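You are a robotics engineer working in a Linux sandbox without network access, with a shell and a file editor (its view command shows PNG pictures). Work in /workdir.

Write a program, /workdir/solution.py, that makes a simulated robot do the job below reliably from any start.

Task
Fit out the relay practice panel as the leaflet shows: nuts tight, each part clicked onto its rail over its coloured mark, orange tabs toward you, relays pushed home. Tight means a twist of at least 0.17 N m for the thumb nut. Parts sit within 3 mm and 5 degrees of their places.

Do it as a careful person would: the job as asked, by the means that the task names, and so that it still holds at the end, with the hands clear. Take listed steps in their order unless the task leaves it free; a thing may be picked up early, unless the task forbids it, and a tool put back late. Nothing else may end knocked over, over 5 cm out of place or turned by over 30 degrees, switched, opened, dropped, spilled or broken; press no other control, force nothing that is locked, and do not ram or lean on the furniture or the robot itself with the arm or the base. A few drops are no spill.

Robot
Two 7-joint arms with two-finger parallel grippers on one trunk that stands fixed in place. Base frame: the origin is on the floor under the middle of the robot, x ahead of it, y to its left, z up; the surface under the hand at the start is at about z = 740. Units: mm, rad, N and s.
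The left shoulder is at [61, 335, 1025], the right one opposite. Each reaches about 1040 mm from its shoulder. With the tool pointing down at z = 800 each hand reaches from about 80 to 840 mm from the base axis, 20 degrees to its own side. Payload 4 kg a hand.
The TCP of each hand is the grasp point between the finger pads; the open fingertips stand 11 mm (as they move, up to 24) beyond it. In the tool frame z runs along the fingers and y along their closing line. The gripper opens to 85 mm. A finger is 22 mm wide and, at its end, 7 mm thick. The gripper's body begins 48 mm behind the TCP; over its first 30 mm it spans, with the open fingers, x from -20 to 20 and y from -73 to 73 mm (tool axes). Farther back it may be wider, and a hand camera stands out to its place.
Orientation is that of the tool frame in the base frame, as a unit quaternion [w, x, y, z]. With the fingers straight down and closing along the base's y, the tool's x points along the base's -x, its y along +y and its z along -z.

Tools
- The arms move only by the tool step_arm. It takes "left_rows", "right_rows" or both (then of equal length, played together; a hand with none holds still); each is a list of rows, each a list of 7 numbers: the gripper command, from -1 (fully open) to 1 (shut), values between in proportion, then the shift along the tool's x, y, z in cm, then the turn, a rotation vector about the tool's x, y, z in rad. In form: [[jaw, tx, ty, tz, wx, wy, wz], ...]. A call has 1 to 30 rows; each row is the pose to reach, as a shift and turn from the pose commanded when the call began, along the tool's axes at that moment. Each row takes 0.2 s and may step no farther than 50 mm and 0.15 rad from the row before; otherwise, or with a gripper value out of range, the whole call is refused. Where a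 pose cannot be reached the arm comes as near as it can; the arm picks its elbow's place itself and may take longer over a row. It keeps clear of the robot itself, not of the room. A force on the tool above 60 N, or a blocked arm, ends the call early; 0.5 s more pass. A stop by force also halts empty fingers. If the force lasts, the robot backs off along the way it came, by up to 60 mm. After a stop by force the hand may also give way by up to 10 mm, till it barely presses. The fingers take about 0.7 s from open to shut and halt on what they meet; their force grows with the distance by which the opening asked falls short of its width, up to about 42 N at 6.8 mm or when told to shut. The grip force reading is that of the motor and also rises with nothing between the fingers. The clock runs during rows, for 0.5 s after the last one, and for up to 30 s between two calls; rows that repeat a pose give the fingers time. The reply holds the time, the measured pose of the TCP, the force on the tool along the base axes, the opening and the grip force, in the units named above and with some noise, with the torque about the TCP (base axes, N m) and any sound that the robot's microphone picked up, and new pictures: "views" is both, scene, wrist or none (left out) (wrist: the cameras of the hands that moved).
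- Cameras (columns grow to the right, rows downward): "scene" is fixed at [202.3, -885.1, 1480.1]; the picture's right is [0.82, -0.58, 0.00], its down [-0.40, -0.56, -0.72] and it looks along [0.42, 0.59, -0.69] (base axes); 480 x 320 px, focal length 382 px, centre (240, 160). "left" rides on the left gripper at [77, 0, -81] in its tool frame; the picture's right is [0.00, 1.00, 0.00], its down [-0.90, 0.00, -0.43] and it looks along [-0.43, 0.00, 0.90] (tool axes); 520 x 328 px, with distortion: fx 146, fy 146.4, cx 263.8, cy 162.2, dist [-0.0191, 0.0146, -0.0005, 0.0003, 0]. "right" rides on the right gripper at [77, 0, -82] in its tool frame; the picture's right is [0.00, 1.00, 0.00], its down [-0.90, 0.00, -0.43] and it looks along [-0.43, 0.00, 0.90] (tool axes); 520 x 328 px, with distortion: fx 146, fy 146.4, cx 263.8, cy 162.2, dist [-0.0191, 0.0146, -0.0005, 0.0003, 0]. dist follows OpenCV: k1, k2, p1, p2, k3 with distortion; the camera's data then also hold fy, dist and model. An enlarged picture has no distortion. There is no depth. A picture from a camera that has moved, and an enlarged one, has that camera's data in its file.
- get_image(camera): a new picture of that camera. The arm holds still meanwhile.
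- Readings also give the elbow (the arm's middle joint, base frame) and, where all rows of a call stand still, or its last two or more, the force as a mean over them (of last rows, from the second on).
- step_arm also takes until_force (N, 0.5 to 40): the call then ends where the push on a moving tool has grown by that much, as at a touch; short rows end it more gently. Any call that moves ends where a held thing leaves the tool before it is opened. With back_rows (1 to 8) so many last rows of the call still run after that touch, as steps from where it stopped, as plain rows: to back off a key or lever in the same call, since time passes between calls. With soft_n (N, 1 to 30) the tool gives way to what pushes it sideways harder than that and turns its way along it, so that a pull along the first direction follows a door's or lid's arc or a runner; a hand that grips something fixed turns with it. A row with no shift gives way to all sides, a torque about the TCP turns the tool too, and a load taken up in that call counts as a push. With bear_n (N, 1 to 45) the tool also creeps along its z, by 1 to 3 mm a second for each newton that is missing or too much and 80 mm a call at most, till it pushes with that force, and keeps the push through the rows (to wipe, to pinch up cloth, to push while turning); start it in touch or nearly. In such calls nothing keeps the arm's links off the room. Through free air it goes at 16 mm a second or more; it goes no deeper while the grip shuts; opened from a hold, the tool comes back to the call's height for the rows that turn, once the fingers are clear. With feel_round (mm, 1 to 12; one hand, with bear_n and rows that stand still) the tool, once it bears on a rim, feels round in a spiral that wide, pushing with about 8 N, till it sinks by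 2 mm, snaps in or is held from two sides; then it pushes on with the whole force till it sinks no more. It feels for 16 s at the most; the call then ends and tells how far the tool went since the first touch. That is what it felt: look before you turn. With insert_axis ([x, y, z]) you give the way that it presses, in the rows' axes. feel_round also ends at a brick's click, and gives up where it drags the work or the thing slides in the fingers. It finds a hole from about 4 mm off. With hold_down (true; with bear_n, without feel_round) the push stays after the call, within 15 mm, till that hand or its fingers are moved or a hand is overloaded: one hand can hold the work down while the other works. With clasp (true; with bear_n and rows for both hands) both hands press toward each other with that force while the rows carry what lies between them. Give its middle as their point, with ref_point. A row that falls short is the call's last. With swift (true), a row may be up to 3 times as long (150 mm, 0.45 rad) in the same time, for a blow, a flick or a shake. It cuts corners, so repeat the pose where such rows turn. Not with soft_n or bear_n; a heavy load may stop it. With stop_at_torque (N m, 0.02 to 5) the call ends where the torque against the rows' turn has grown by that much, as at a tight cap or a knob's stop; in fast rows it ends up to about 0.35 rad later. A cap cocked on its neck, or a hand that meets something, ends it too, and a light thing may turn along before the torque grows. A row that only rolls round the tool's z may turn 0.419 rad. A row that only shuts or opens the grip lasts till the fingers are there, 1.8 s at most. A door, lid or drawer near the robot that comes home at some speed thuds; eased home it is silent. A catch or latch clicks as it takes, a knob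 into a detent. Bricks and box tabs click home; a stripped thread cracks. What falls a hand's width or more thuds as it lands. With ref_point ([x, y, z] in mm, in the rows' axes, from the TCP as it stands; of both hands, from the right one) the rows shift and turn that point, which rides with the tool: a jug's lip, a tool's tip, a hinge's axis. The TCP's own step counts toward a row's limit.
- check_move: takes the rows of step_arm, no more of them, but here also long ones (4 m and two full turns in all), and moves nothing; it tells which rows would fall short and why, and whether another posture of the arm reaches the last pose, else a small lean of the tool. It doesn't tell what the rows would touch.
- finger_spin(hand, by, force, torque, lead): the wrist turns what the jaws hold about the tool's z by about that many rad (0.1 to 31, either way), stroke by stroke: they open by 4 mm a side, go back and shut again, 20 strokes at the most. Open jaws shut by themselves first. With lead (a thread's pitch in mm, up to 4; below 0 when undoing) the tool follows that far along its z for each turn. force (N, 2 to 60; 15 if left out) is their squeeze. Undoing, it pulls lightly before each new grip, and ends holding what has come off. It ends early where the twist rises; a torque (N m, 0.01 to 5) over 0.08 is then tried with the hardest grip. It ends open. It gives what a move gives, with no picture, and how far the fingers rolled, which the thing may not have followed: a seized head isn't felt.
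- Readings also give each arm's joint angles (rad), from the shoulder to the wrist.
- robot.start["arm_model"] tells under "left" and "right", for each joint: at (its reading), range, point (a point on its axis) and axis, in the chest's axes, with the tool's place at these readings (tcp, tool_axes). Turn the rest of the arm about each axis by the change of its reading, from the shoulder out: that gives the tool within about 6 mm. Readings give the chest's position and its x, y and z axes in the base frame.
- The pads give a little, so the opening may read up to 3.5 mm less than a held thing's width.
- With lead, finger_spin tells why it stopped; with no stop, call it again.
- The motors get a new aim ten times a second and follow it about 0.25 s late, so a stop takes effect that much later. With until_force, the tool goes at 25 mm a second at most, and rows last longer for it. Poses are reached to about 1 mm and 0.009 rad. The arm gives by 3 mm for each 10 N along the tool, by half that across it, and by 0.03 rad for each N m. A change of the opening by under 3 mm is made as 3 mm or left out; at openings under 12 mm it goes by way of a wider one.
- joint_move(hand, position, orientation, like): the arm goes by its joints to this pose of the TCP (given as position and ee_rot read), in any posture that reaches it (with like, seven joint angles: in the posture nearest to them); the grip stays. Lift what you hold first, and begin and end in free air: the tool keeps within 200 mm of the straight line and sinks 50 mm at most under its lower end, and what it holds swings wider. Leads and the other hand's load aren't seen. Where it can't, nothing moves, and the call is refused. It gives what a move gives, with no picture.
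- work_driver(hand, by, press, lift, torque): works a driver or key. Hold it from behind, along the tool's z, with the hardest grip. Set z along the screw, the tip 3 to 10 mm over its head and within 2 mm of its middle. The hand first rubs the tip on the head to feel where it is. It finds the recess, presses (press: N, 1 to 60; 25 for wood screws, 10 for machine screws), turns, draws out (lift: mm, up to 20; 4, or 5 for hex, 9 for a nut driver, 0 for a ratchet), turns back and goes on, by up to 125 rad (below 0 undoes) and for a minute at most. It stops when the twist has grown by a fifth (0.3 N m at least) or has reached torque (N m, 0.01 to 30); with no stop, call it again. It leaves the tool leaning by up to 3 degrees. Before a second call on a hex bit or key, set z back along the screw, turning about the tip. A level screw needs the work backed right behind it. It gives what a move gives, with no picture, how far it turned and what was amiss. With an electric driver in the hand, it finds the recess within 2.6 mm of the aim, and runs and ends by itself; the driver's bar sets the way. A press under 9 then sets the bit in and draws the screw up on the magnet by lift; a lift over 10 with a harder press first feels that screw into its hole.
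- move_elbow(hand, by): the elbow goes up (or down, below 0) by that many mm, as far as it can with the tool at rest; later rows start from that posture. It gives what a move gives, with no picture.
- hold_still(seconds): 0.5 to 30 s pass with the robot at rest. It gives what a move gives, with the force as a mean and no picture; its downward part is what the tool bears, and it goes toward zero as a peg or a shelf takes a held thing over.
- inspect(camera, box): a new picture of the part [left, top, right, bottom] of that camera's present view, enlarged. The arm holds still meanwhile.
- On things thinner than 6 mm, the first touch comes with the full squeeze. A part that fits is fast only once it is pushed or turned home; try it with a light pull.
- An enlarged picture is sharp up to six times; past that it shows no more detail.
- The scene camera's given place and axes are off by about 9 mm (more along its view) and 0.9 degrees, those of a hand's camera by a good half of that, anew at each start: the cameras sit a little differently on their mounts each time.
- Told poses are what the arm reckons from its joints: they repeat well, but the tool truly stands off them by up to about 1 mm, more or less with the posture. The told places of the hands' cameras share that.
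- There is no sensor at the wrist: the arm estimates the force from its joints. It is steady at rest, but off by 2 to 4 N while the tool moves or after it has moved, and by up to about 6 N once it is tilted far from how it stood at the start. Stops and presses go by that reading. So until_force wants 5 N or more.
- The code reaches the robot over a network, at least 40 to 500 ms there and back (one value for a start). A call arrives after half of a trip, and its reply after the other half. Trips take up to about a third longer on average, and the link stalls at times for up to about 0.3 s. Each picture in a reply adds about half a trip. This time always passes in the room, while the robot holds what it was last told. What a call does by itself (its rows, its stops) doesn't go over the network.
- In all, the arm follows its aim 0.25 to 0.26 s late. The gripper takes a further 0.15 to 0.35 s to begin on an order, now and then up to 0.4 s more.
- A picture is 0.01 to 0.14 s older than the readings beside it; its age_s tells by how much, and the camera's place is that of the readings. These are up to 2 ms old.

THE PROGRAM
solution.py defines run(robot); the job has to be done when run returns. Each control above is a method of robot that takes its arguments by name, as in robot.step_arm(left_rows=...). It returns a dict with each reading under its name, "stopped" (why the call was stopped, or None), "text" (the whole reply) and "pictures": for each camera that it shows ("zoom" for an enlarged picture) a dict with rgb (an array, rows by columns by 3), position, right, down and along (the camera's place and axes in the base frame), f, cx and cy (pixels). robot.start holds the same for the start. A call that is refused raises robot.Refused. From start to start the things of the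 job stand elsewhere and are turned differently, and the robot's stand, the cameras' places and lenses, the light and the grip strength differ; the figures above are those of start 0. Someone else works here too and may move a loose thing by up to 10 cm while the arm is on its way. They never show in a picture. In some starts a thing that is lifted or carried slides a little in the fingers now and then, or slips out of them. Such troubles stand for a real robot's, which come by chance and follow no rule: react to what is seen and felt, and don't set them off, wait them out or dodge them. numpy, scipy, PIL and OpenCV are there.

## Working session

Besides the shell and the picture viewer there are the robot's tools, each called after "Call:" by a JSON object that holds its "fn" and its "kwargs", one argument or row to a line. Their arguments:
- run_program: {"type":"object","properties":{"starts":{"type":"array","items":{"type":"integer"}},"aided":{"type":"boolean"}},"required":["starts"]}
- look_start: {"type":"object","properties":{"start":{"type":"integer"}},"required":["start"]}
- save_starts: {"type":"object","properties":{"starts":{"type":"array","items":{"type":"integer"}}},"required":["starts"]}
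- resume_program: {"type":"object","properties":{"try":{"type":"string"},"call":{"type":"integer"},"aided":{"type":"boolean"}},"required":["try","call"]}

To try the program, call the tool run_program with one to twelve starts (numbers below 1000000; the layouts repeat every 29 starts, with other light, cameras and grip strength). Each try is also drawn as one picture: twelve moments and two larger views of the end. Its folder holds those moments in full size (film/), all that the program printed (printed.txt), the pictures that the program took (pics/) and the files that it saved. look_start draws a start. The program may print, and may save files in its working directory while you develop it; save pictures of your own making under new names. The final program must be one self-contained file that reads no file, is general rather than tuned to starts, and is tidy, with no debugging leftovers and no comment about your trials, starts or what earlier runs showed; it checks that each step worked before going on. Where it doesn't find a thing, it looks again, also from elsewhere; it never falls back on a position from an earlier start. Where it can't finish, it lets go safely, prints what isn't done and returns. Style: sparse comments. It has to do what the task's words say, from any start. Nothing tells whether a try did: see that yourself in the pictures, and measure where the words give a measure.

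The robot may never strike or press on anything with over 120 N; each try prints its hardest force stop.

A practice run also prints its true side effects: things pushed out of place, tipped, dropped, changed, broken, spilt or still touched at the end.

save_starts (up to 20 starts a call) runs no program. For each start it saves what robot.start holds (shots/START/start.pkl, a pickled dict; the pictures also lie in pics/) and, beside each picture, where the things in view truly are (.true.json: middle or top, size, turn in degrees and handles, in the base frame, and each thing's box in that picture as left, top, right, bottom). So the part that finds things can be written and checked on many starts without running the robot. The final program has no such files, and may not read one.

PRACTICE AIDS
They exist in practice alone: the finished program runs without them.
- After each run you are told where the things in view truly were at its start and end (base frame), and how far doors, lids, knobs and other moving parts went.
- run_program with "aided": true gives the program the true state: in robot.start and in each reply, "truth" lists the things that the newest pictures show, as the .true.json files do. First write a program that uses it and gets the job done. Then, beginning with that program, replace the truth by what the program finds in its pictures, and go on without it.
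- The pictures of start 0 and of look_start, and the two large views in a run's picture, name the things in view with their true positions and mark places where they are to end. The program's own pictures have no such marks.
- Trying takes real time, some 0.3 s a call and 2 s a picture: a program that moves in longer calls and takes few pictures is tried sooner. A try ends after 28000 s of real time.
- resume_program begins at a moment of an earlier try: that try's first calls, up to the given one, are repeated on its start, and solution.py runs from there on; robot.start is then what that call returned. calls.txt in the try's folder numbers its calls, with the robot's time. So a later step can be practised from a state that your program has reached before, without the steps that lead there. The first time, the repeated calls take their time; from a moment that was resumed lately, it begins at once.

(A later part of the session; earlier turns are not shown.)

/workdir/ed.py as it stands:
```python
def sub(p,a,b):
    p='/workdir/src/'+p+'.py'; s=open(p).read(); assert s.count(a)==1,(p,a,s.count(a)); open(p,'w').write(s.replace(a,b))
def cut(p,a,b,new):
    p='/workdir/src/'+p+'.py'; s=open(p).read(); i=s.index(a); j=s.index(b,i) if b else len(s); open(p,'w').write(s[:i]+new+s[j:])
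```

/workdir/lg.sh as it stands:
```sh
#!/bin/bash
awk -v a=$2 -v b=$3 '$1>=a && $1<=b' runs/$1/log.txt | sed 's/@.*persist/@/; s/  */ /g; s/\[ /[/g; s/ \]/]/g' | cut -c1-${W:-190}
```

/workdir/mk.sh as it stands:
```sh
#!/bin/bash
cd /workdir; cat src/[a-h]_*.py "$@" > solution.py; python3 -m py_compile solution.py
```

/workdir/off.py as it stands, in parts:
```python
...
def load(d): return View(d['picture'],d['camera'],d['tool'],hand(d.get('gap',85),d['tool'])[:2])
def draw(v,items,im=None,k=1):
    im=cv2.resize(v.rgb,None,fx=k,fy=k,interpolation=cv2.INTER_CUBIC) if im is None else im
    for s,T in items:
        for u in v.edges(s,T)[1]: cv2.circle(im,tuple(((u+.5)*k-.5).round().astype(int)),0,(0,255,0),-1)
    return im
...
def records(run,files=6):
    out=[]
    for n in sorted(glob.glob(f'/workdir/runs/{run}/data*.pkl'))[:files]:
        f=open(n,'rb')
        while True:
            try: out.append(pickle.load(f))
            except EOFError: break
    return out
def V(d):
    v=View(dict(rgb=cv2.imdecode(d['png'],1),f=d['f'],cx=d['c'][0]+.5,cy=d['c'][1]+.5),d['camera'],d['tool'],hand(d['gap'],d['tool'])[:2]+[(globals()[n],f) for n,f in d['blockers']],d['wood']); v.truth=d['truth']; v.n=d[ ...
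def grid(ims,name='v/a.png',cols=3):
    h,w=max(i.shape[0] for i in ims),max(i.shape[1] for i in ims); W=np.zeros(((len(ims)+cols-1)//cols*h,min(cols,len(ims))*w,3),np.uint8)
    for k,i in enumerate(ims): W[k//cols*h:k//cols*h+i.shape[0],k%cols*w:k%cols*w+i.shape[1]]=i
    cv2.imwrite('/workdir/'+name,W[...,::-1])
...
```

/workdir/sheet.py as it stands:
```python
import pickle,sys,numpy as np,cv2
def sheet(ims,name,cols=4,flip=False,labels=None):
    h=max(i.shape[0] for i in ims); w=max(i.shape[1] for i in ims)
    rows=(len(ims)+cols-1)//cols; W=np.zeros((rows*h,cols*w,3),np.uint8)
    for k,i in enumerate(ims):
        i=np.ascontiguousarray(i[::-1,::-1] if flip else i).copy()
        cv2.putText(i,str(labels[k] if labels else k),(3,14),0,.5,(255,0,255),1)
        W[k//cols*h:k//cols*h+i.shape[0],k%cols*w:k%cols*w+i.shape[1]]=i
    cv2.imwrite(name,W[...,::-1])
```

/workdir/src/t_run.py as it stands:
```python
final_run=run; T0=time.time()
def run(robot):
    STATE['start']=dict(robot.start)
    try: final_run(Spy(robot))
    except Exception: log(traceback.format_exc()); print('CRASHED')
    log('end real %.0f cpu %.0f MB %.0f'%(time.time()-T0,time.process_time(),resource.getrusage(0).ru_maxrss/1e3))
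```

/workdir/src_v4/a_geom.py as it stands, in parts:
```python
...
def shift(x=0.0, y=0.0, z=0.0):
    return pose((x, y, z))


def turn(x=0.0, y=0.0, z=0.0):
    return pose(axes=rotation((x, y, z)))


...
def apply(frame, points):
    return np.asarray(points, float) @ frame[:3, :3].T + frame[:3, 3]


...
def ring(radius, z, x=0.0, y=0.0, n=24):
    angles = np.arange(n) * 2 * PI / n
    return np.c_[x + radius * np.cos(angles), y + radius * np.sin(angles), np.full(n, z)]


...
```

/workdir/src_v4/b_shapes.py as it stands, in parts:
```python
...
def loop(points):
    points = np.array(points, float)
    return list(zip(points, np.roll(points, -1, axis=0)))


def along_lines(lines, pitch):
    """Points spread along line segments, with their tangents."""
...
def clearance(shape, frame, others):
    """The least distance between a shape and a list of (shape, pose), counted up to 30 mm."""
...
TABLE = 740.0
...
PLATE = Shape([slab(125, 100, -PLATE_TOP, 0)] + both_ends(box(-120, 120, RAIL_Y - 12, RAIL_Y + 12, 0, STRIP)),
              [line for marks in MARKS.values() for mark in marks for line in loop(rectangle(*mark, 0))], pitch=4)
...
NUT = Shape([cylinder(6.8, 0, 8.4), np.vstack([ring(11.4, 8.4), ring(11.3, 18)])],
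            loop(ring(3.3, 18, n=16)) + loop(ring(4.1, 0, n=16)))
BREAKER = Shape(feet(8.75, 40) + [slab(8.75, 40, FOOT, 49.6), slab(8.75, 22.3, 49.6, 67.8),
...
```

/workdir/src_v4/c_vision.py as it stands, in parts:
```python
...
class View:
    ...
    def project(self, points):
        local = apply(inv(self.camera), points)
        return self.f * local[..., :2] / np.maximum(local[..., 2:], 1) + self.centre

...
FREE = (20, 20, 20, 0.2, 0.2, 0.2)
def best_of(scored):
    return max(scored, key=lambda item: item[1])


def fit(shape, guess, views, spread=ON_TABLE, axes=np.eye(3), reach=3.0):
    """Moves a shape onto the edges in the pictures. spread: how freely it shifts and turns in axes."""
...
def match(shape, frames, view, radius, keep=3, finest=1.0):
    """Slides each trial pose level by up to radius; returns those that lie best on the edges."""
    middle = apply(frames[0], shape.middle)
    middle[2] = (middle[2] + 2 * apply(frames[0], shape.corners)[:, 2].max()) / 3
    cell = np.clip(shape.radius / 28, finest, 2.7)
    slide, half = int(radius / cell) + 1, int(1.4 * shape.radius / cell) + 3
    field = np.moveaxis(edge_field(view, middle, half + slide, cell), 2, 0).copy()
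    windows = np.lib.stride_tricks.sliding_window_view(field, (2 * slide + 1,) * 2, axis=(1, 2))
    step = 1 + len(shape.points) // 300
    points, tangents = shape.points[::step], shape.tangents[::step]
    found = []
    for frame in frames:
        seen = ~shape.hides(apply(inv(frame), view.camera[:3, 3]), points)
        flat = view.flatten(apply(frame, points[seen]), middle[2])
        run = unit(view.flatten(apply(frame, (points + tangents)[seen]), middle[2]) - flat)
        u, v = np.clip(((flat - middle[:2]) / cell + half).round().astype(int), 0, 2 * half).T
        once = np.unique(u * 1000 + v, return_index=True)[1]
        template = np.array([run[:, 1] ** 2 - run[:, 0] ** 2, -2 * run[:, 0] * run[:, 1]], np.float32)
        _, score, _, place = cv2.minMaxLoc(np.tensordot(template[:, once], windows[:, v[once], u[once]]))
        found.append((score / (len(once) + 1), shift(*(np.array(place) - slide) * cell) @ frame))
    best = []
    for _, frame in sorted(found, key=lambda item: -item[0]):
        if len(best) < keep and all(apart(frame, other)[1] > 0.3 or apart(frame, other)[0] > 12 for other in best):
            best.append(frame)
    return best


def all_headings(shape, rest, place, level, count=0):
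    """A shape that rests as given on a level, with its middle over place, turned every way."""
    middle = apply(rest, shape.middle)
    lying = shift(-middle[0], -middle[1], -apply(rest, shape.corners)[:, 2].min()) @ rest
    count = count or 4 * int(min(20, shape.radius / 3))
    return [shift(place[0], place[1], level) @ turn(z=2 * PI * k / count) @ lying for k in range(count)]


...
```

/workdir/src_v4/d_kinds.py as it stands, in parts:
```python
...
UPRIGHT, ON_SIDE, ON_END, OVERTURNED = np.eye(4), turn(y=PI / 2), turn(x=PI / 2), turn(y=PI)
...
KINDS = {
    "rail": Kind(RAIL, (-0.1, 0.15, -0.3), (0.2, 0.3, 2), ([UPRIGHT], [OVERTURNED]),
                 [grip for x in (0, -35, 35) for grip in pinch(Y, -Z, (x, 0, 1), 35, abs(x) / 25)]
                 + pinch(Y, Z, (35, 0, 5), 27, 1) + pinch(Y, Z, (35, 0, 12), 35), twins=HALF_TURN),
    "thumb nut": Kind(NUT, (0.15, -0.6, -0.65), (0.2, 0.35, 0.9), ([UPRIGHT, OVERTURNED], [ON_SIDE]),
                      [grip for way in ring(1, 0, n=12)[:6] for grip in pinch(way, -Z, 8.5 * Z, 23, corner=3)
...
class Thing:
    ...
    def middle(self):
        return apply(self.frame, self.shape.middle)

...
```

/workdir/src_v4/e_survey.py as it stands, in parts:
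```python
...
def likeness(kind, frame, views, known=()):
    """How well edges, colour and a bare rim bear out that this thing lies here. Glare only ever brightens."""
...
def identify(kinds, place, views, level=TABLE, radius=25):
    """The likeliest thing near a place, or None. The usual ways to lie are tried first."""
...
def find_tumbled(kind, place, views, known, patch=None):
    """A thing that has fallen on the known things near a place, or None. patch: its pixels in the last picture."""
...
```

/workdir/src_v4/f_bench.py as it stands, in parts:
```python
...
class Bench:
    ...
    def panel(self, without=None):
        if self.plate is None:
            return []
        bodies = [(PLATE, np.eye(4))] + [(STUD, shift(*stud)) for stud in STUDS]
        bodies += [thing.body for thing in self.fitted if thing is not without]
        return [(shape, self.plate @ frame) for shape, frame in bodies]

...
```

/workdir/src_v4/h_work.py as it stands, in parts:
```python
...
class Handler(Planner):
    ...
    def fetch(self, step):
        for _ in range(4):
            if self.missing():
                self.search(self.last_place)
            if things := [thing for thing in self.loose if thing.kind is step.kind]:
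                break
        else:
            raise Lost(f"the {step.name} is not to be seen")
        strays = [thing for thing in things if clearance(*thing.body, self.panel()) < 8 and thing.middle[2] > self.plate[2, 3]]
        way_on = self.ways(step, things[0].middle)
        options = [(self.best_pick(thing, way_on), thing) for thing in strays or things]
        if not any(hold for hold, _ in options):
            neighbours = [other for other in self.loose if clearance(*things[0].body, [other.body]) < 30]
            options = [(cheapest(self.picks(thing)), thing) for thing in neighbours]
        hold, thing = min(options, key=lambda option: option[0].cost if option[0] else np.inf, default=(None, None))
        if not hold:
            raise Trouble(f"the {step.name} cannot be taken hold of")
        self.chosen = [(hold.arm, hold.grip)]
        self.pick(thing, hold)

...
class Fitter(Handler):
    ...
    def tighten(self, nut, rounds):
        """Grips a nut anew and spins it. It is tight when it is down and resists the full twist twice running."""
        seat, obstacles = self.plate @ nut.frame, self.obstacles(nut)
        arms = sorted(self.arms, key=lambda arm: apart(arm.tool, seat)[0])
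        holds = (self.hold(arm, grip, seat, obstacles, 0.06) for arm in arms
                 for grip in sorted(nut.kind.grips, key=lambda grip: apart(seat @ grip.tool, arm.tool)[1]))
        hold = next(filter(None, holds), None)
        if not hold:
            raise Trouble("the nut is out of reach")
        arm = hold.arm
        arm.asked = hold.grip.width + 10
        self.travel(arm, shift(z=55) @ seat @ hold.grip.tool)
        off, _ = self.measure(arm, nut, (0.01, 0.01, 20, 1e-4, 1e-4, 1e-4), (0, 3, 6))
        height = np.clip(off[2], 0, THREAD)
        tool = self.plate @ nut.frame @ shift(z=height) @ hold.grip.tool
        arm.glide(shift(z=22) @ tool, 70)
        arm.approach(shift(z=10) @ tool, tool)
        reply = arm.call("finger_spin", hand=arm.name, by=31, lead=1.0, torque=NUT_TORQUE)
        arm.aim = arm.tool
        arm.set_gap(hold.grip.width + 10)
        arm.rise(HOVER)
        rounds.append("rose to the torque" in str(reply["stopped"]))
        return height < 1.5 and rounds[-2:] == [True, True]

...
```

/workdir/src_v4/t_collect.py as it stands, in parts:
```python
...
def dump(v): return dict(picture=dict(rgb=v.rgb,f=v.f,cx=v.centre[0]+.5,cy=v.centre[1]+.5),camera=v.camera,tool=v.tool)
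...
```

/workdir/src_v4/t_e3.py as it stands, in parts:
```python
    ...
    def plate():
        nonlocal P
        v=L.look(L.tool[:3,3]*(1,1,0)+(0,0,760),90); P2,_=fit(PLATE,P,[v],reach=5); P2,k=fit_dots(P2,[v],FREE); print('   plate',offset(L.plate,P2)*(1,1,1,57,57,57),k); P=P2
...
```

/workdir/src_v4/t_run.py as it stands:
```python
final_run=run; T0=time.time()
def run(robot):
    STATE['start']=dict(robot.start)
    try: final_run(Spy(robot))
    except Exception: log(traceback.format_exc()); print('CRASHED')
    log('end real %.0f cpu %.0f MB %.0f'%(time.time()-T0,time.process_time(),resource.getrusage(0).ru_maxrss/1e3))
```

```bash
cd /workdir && export OMP_NUM_THREADS=1 && sed -n 1,75p src/b_shapes.py && cat > k2.py <<'EOF'
from off import *
R=records('027_start55')
ims=[]; cases=[]
for t,d in R:
    if t=='identify' and abs(d['place'][0]-588)<10 and abs(d['place'][1]-238)<15 and d['views'][1]['n']>600: cases.append(d)
pickle.dump(cases,open('runs/nuts_side.pkl','wb'))
for d in cases:
        vs=[V(x) for x in d['views']]
        tr=[f for v in vs for f in match(NUT,all_headings(NUT,ON_SIDE,d['place'],TABLE,48),v,32,keep=8)]
        fs=[fit(NUT,f,vs) for f in tr]; f,s=best_of(fs); g,s2=fit(NUT,f,vs,FREE)
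        print(vs[1].n,np.array([x[1] for x in fs]),round(s,2),round(s2,2),g[:3,2],apply(g,NUT.middle),round(likeness(KINDS['thumb nut'],f,vs),2))
        v=vs[0]; im=draw(v,[(NUT,g)],k=2); c=(v.project(np.array([588,237,751.]))*2).astype(int)
        ims.append(im[max(c[1]-90,0):c[1]+90,max(c[0]-90,0):c[0]+90].copy())
grid(ims,cols=5)
EOF
python3 k2.py
```

```text
# ---------------------------------------------------------------- shapes

def hull_planes(corners):
    return np.unique(ConvexHull(corners).equations.round(5), axis=0)


def hull_edges(corners):
    hull = ConvexHull(corners)
    for face, neighbours in enumerate(hull.neighbors):
        for k, other in enumerate(neighbours):
            if other > face and hull.equations[face, :3] @ hull.equations[other, :3] < 0.94:
                yield corners[np.delete(hull.simplices[face], k)]


def loop(points):
    points = np.array(points, float)
    return list(zip(points, np.roll(points, -1, axis=0)))


def along_lines(lines, pitch):
    """Points spread along line segments, with their tangents."""
    points, tangents = [np.zeros((0, 3))], [np.zeros((0, 3))]
    for a, b in np.array(lines, float):
        n = max(1, round(np.linalg.norm(b - a) / pitch))
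        points.append(a + np.outer((np.arange(n) + 0.5) / n, b - a))
        tangents.append(np.tile(unit(b - a), (n, 1)))
    return np.vstack(points), np.vstack(tangents)


class Shape:
    """A union of convex solids, with points on its edges and on further visible lines."""

    def __init__(self, solids, lines=(), pitch=2.0):
        planes = [hull_planes(solid) for solid in solids]
        self.planes = np.vstack(planes)
        self.firsts = np.cumsum([0] + [len(p) for p in planes[:-1]])
        self.solids, self.lines = solids, list(lines)
        self.corners = np.vstack(solids)
        self.middle = (self.corners.min(0) + self.corners.max(0)) / 2
        self.radius = np.linalg.norm(self.corners - self.middle, axis=1).max()
        points, tangents = along_lines([e for solid in solids for e in hull_edges(solid)], pitch)
        u = unit(np.cross(tangents, (0.31, 0.53, 0.79)))
        v = np.cross(tangents, u)
        filled = np.mean([self.distance(points + a * u + b * v) < 0 for a, b, _ in ring(0.3, 0, n=36)], axis=0)
        crease = (abs(filled - 0.5) > 0.04) & (filled < 0.95)
        drawn, drawn_tangents = along_lines(lines, pitch)
        self.points = np.vstack([points[crease], drawn])
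        self.tangents = np.vstack([tangents[crease], drawn_tangents])
        self.skin = np.vstack([self.corners, points[::2]])

    def distance(self, points):
        """A lower bound of the distance to the surface; negative inside."""
        heights = points @ self.planes[:, :3].T + self.planes[:, 3]
        return np.maximum.reduceat(heights, self.firsts, axis=1).min(axis=1)

    def hides(self, eye, points, grow=-0.15):
        near = points @ self.planes[:, :3].T + self.planes[:, 3] - grow
        far = self.planes[:, :3] @ eye + self.planes[:, 3] - grow
        cross = near / (near - far + 1e-9)
        enter = np.where(near > 0, np.where(far > 0, 2, cross), 0)
        leave = np.where((near <= 0) & (far > 0), cross, 1)
        return (np.maximum.reduceat(enter, self.firsts, axis=1)
                < np.minimum.reduceat(leave, self.firsts, axis=1)).any(axis=1)


def clearance(shape, frame, others):
    """The least distance between a shape and a list of (shape, pose), counted up to 30 mm."""
    least = 30.0
    for other, other_frame in others:
        relative = inv(frame) @ other_frame
        if shape.distance(apply(relative, other.middle[None]))[0] < other.radius + least:
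            least = min(least, shape.distance(apply(relative, other.skin)).min(),
                        other.distance(apply(inv(relative), shape.skin)).min())
601 [0.25 0.13 0.16 0.14 0.21 0.17 0.15 0.19 0.26 0.16 0.15 0.14 0.16 0.12 0.15 0.13] 0.26 0.3 [-0.95 -0.3  -0.03] [585.3  248.66 749.58] 0.21
687 [0.2  0.15 0.21 0.23 0.14 0.2  0.18 0.09 0.23 0.12 0.19 0.17 0.11 0.14 0.16 0.11] 0.23 0.25 [ 0.27 -0.96  0.03] [589.49 237.33 750.33] 0.22
706 [0.2  0.11 0.25 0.2  0.13 0.25 0.18 0.15 0.24 0.13 0.15 0.14 0.17 0.17 0.11 0.16] 0.25 0.26 [ 0.19 -0.98  0.02] [588.51 229.   752.39] 0.16
731 [0.21 0.18 0.2  0.2  0.18 0.37 0.08 0.15 0.31 0.28 0.13 0.14 0.16 0.23 0.1  0.19] 0.37 0.38 [0.99 0.15 0.03] [584.03 232.63 752.73] 0.35
750 [0.17 0.19 0.1  0.17 0.18 0.12 0.11 0.05 0.33 0.23 0.19 0.11 0.21 0.11 0.13 0.18] 0.33 0.28 [-0.99 -0.15 -0.02] [592.67 233.66 750.39] 0.3
767 [0.17 0.19 0.2  0.17 0.08 0.14 0.11 0.38 0.28 0.32 0.15 0.14 0.08 0.21 0.12 0.17] 0.38 0.39 [0.99 0.15 0.01] [583.88 232.59 751.25] 0.37
827 [0.19 0.2  0.19 0.19 0.17 0.15 0.14 0.05 0.27 0.34 0.18 0.09 0.21 0.22 0.12 0.17] 0.34 0.32 [-0.99 -0.16 -0.01] [592.29 234.9  751.05] 0.3
849 [0.2  0.21 0.2  0.2  0.4  0.08 0.18 0.16 0.33 0.3  0.19 0.13 0.17 0.21 0.19 0.1 ] 0.4 0.4 [0.99 0.14 0.01] [583.93 232.46 751.87] 0.39
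872 [0.22 0.18 0.17 0.15 0.15 0.1  0.07 0.39 0.22 0.31 0.12 0.16 0.22 0.18 0.19 0.11] 0.39 0.42 [1.   0.1  0.01] [583.71 235.04 752.16] 0.38
```

View /workdir/v/a.png

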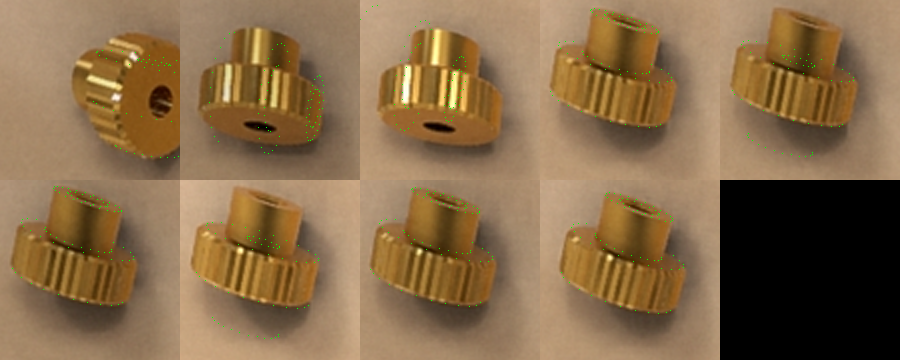

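```bash
cd /workdir && export OMP_NUM_THREADS=1 && python3 - <<'EOF'
from ed import *
sub('h_work','return height < 1.5 and rounds[-2:] == [True, True]','return height < 1.5 and rounds[-2:] == [True, True] and abs(reply.get("fingers rolled", 0)) < 0.6')
sub('h_work','''        strays = [thing for thing in things if clearance(*thing.body, self.panel()) < 8 and thing.middle[2] > self.plate[2, 3]]
''','''        strays = [thing for thing in things if clearance(*thing.body, self.panel()) < 8 and thing.middle[2] > TABLE + 16]
''')
sub('b_shapes','''    """A union of convex solids, with points on its edges and on further visible lines."""

    def __init__(self, solids, lines=(), pitch=2.0):''','''    """A union of convex solids, with points on its edges, on further visible lines and on the run of a fine texture."""

    def __init__(self, solids, lines=(), pitch=2.0, texture=()):''')
sub('b_shapes','''        self.skin = np.vstack([self.corners, points[::2]])
''','''        self.skin = np.vstack([self.corners, points[::2]])
        self.texture = along_lines(texture, pitch)
''')
sub('b_shapes','''            loop(ring(3.3, 18, n=16)) + loop(ring(4.1, 0, n=16)))''','''            loop(ring(3.3, 18, n=16)) + loop(ring(4.1, 0, n=16)),
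            texture=[*zip(ring(11.5, 10), ring(11.5, 16.5)), *zip(ring(6.9, 1.5, n=12), ring(6.9, 7, n=12))])''')
sub('c_vision','''    points, tangents = shape.points[::step], shape.tangents[::step]
''','''    points, tangents = (np.vstack(both)[::step] for both in zip((shape.points, shape.tangents), shape.texture))
''')
EOF
cat > k3.py <<'EOF'
from off import *
cases=pickle.load(open('runs/nuts_side.pkl','rb')); ims=[]
for d in cases:
        vs=[V(x) for x in d['views']]
        t=identify([KINDS['thumb nut']],d['place'],vs,radius=32); u=find_tumbled(KINDS['thumb nut'],d['place']+8*Z,vs,[(PLATE,shift(0,0,0))])
        print(vs[1].n,*[(round(t.likeness,2),t.frame[:3,2],t.middle) if t else None for t in (t,u)])
        v=vs[0]; im=draw(v,[t.body] if t else [],k=2); c=(v.project(np.array([588,237,751.]))*2).astype(int)
        ims.append(im[max(c[1]-90,0):c[1]+90,max(c[0]-90,0):c[0]+90].copy())
grid(ims,cols=5)
EOF
python3 k3.py
```

```text
601 None (np.float64(0.44), array([-0.28,  0.84,  0.46]), array([584.49, 243.66, 750.55]))
687 (np.float64(0.19), array([-0.,  0., -1.]), array([587.62, 234.46, 749.  ])) (np.float64(0.48), array([0.8 , 0.38, 0.46]), array([587.61, 234.73, 750.31]))
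706 (np.float64(0.2), array([-0.,  0., -1.]), array([587.71, 234.38, 749.  ])) (np.float64(0.48), array([0.8 , 0.38, 0.46]), array([587.66, 234.76, 750.52]))
731 (np.float64(0.36), array([0.99, 0.13, 0.  ]), array([584.12, 232.59, 751.4 ])) None
750 (np.float64(0.39), array([0.99, 0.15, 0.  ]), array([583.98, 232.78, 751.4 ])) (np.float64(0.35), array([0.99, 0.16, 0.01]), array([583.92, 233.08, 751.88]))
767 (np.float64(0.37), array([0.99, 0.15, 0.  ]), array([583.77, 232.61, 751.4 ])) (np.float64(0.33), array([ 0.99,  0.16, -0.01]), array([583.59, 233.08, 752.1 ]))
827 (np.float64(0.38), array([ 0.99,  0.16, -0.  ]), array([583.85, 232.88, 751.4 ])) None
849 (np.float64(0.39), array([0.99, 0.13, 0.  ]), array([584.06, 232.35, 751.4 ])) None
872 (np.float64(0.38), array([ 1.  ,  0.08, -0.  ]), array([583.81, 234.82, 751.4 ])) (np.float64(0.35), array([1.  , 0.1 , 0.01]), array([583.67, 235.12, 752.44]))
```

View /workdir/v/a.png

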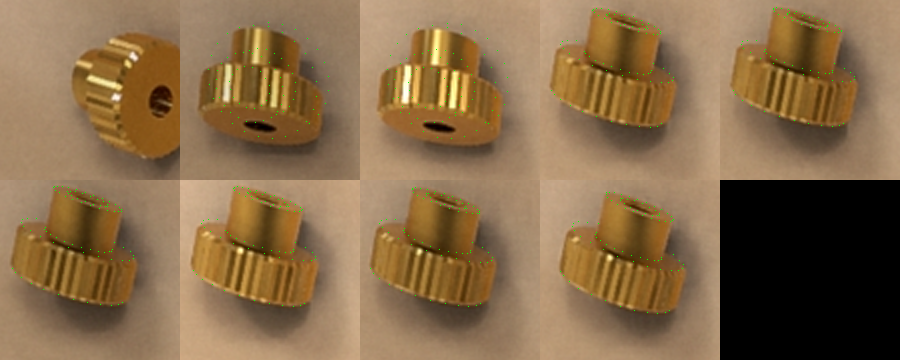

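```bash
cd /workdir && export OMP_NUM_THREADS=1 && python3 - <<'EOF'
from ed import *
sub('d_kinds','([UPRIGHT, OVERTURNED], [ON_SIDE]),','([UPRIGHT, OVERTURNED], [ON_SIDE, turn(y=1.08)]),')
EOF
python3 k3.py | cut -c1-90; W=165 ./lg.sh 027_start55 872 960 | grep -v -E "spin|SEATED|identify|tumbled"; W=165 ./lg.sh 027_start55 1480 1580 | grep -v -E "spin|identify|tumbled"
```

```text
601 (np.float64(0.49), array([-0.27,  0.84,  0.47]), array([584.48, 243.72, 750.34])) (np.
687 (np.float64(0.54), array([0.8 , 0.38, 0.47]), array([587.61, 234.78, 750.34])) (np.flo
706 (np.float64(0.55), array([0.79, 0.38, 0.47]), array([587.69, 234.8 , 750.34])) (np.flo
731 (np.float64(0.36), array([0.99, 0.13, 0.  ]), array([584.12, 232.59, 751.4 ])) None
750 (np.float64(0.39), array([0.99, 0.15, 0.  ]), array([583.98, 232.78, 751.4 ])) (np.flo
767 (np.float64(0.37), array([0.99, 0.15, 0.  ]), array([583.77, 232.61, 751.4 ])) (np.flo
827 (np.float64(0.38), array([ 0.99,  0.16, -0.  ]), array([583.85, 232.88, 751.4 ])) None
849 (np.float64(0.39), array([0.99, 0.13, 0.  ]), array([584.06, 232.35, 751.4 ])) None
872 (np.float64(0.38), array([ 1.  ,  0.08, -0.  ]), array([583.81, 234.82, 751.4 ])) (np.
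 872 1776 stock: missing []
 872 1776 pick thumb nut [583.8 234.8 751.4] left y[0 -1 0] z[1. 0. 0.] w14 cost 4.60 room 24.67
 879 1792 take [0.8 -0.1 0.1 0. -0.1 -0.] gap 12.30 F [0.9 -3.2 -3.1]
 882 1796 held [-0.2 -0.5 -0. 0. -0. -0.] 0.61
 882 1796 set_aside
 885 1806 touch [0.3 0.6 -7.7 0. 0.1 -0.] [0.2 -0.4 -2.2]
 899 1830 stock: missing []
 899 1830 pick thumb nut [548.6 53.3 751.4] left y[0 -1 0] z[1. 0. 0.] w14 cost 4.60 room 20.45
 906 1846 take [0.1 -0.2 -0. 0.2 -0.2 0.] gap 12.30 F [-1.3 -1.5 -1.9]
 909 1850 held [0. -0.3 -0. 0. -0. -0.] 0.64
 909 1850 hand_over [528.4 62.4 849.1] y[1 0 0] z[0. 0. -1.] w23 4.60
 911 1855 held [0. -0. -0. -0. -0. -0.] 0.70
 913 1859 held [-0. 0. -0. -0. -0. -0.] 0.72
 918 1865 take [-0.1 -0.2 -0.1 0.1 0.1 -0.2] gap 22.00 F [0.2 -1. -2.6]
 921 1868 held [0. -0.2 0.8 0. 1.1 -0.] 0.78
 922 1868 seat right y[1 0 0] z[0. -0. -1.] w23
 927 1877 held [0.1 -0.1 0. 0. -0. -0.] 0.59
 931 1881 held [0. 0.1 -0. 0. 0. -0.] 0.63
 934 1885 touch [-0.1 0.4 5.5 0. -0.1 0.1] F [-0.3 0.4 2.8]
1482 2844 held [-0.1 -0.6 -0. 0. 0. 0.] 0.66
1483 2844 seat left y[0 1 0] z[0. 0. -1.] w26
1488 2855 held [1.5 -0.2 0. -0. -0. 0.] 0.52
1492 2859 held [-3. 0.3 5.1 -0. 1.2 -0.] 0.75
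1492 2859 SHIFTED False
1493 2861 seat left y[0 1 0] z[0. -0. -1.] w26
1496 2862 held [0. -0. 0. -0. -0. 0.] 0.69
1500 2866 held [0. 0. -0. -0. 0. 0.] 0.77
1503 2870 touch [-0.6 0.1 4.3 -0. -0. 0.1] F [-0.8 1.3 -0.1]
1509 2877 push False 4.3:7 4.3:14 4.2:21 4.2:28 4.1:35 4.2:-0 side [-5.9 6.] [-0.6 -0.1 4.2 -0.3 0.5 0.1]
1512 2878 held [-0.1 0. -0. -0. -0. 0.] 0.76
1515 2882 touch [-0.8 0.2 2.9 0. 0.3 0.1] F [-0.4 1. -0.9]
1521 2889 push False 2.9:6 2.9:13 2.8:20 2.8:26 2.8:33 2.7:-3 side [-5.7 5.4] [-0.1 -0.5 2.7 -0.1 0.9 -0.2]
1524 2891 held [-0.1 0. -0. -0. -0. 0.] 0.76
1527 2895 touch [-1.1 -0.6 5. -0.4 0.2 -0.2] F [-0.2 -0.2 -2.]
1532 2900 > step_arm None ['heard: snap']
1533 2902 push True 5.0:5 4.2:10 3.1:16 2.3:21 -0.1:26 -0.1:-1 side [-1. 3.8] [-0.8 -0.6 -0.1 -0.3 0.1 -0.]
1537 2905 SEATED [-1.5 0. -0. -0. 0. 0.1] 0.67
1537 2905 ===== clear relay real 3292 cpu 340
1539 2907 pick clear relay [298.7 -467.3 750.3] right y[0 1 0] z[-1. 0. 0.] w26 cost 3.00 room 30.00
1548 2921 take [0. 0.1 0.2 -0.2 -0.3 -0.2] gap 27.90 F [-0.6 0.7 1.4]
1551 2924 held [-0.2 -0.1 0. -0. -0. -0.] 0.42
1551 2924 hand_over [512.8 -234.5 843.4] y[0 1 0] z[0. 0. -1.] w26 3.00
1553 2927 held [0.2 -0.4 2.7 0. -5.1 -0.] 0.69
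1553 2927 SHIFTED False
1553 2927 hand_over [512.1 -137.1 843.7] y[0 1 0] z[0. 0. -1.] w26 3.00
1555 2929 held [-0. 0. 0. 0. 0. 0.] 0.69
1557 2935 held [0. -0. -0. 0. 0. 0.] 0.69
1562 2941 take [-0.1 0.1 0.7 0. 0.1 0.] gap 27.90 F [0.6 0.5 -2.5]
1565 2944 held [-0.9 -0.7 -0. 0. -0. -0.] 0.65
1566 2944 seat left y[0 1 0] z[0. 0. -1.] w26
1570 2953 held [0. 0. -0. 0. -0. -0.] 0.63
1574 2957 held [0. 0. -0. -0. 0. 0.] 0.67
1577 2960 touch [-0.3 -0.3 5.4 0.1 0.3 -0.] F [-0.2 -0.9 -0.8]
```

```bash
cd /workdir && W=165 ./lg.sh 027_start52 590 700 | grep -v -E "spin|held \["; echo; W=165 ./lg.sh 027_start54 265 300 | grep -v -E "spin"; echo;  W=165 ./lg.sh 027_start50 503 545 | grep -v -E "spin|held \["
```

```text
 592 1578 seat left y[0 1 0] z[-0. -0. -1.] w50
 594 1588 > step_arm stopped in row 11 (left hand): the held thing left the tool; the commanded pose is now the measured one ['heard: thud']
 594 1588 TROUBLE the left arm stopped: stopped in row 11 (left hand): the held thing left the tool; the commanded pose is now the measured one @ advance seat travel
 608 1612 identify [898. 156.] 13 -> None 4.5s
 608 1612 tumbled red block [898. 156. 758.] -> None 4.9s
 612 1624 identify [950. 158.] 13 -> None 4.5s
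 612 1624 tumbled red block [950. 158. 758.] -> None 5.2s
 616 1637 identify [986. 158.] 13 -> None 4.5s
 616 1637 tumbled red block [986. 158. 758.] -> None 4.8s
 620 1651 identify [842. 140.] 13 -> None 4.4s
 620 1651 tumbled red block [842. 140. 758.] -> None 4.8s
 624 1663 identify [814. 114.] 13 -> None 4.6s
 624 1663 tumbled red block [814. 114. 758.] -> None 5.0s
 624 1663 stock: missing ['red block']
 627 1680 changes [3269]
 631 1686 tumbled red block [639.7 -82.4 796.] -> 0.54 [630. -88.6 785.] [-0. 0. 1.] [0.] 5.9s
 631 1686 pick red block [630. -88.6 785.] right y[0 1 0] z[0. 0. -1.] w50 cost 12.00 room 13.92
 639 1708 take [0.2 -0.6 0.4 -0.4 -0.1 0.2] gap 49.90 F [-2. 1.2 -0.9]
 642 1712 seat right y[0 1 0] z[0. 0. -1.] w50
 652 1727 touch [-0.6 0.1 0.7 0. -0.1 0.1] F [-1.9 0. 1.8]
 657 1733 > step_arm None ['heard: snap']
 658 1735 push True 0.5:7 0.4:12 0.3:18 0.2:23 -0.8:28 -0.7:1 side [-8.1 -2.5] [0.2 0.1 -0.7 0.4 0.9 0.2]
 662 1738 SEATED [0.1 0. -0. 0. -0. 0.4] 0.77
 662 1738 ===== grey block real 2059 cpu 183
 664 1740 pick grey block [728. -363.1 746.] right y[0 1 0] z[1. 0. 0.] w50 cost 6.24 room 30.00
 671 1751 take [0.2 0.4 0.2 0.1 0.2 0.3] gap 49.90 F [-2.1 1.6 1.5]
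 674 1754 hand_over [550.8 62. 912.5] y[0 1 0] z[-0.2 0. -1.] w50 6.24
 683 1771 take [-0.2 -0. 0.2 -0.3 -0.4 -0.3] gap 49.90 F [-0.2 -1.1 -3.3]
 687 1774 hand_over [550.9 61.8 912.6] y[0 1 0] z[1. 0. 0.] w50 9.24
 697 1796 take [-0.2 -0.2 0.6 -0.3 0.2 0.] gap 49.90 F [-0.5 0.6 -2.9]

 266 652 ===== thumb nut real 774 cpu 72
 268 654 pick thumb nut [427.9 437.7 749.] left y[1 0 0] z[0. 0. -1.] w23 cost 1.60 room 30.00
 276 674 TROUBLE the fingers did not shut on the part as they should @ advance fetch pick take
 276 674 take [0.2 -0.1 0.1 -0.4 -0.2 -0.1] gap 0.00 F [-1.2 1.1 1.2]
 289 698 identify [496. 464.] 4 -> thumb nut 0.34 [492.9 462.8 749.] [0.] 1.8s
 289 698 tumbled thumb nut [496. 464. 758.] -> 0.51 [493.5 462.2 746.7] [0. 0. 1.] [0.] 2.0s
 289 698 stock: missing []
 289 698 pick thumb nut [467. 354.7 749.] left y[-1 0 0] z[0. 0. -1.] w23 cost 1.60 room 17.73
 297 721 take [0. 0.2 0.2 0.1 -0.1 0.1] gap 23.20 F [-1.3 0.1 0.7]
 300 725 held [-0.7 0. 2.1 -0. 0.5 0.] 0.88
 300 725 seat left y[-1 0 0] z[0. 0. -1.] w23

 505 1454 hand_over [476.8 194.5 843.2] y[1 0 0] z[0. 0. -1.] w16 3.28
 506 1458 > step_arm stopped in row 15 (left hand): the held thing left the tool; the commanded pose is now the measured one []
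 506 1458 TROUBLE the left arm stopped: stopped in row 15 (left hand): the held thing left the tool; the commanded pose is now the measured one @ advance hand_over t
 518 1473 identify [508. 264.] 1 -> earth bar 0.25 [501.9 246.9 747.9] [0.] 0.3s
 518 1473 tumbled earth bar [508. 264. 758.] -> 0.46 [501.7 246.3 751.4] [-1. 0.2 -0.] [0.] 5.2s
 518 1473 stock: missing []
 518 1473 pick earth bar [501.7 246.3 751.4] left y[0 0 1] z[1. 0.2 0.] w30 cost 7.90 room 2.51
 524 1488 touch [1.3 0.2 -2.4 0.2 0.1 -0.1] [-0.3 1.6 2.6]
 524 1488 TROUBLE the left hand met something @ advance fetch pick approach
 535 1502 identify [500. 264.] 1 -> earth bar 0.25 [502.2 246.6 747.9] [0.] 0.3s
 535 1502 tumbled earth bar [500. 264. 758.] -> 0.46 [501.6 246.1 751.3] [-1. 0.2 -0.1] [0.] 5.4s
 535 1502 stock: missing []
 535 1502 pick earth bar [501.6 246.1 751.3] left y[0 0 -1] z[1. 0.2 -0.] w30 cost 7.73 room 2.93
 543 1523 take [0.2 0.8 -2.1 -0. -0.1 0.1] gap 30.80 F [2.6 3. 4.2]
```

```bash
cd /workdir && export OMP_NUM_THREADS=1 && timeout 500 python3 dry.py runs/027_start40 | tail -3; ./mk.sh src/t_log.py src/t_run.py && echo built
```

```text
start40 39s 3284 rows ra:l1 [slide 19/19 room 5] thnu:l2 thnu:r2 thnu:l2 cibr:l0 eaba:l4 rebl:r4 grbl:r5 blbl:r5 nablba:l3 blba:r3 wiblba:r0 grba:r2 clre:l3 clre:r4 amre:r5 ti:r9 [slide 8/8 room 19]
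built
```

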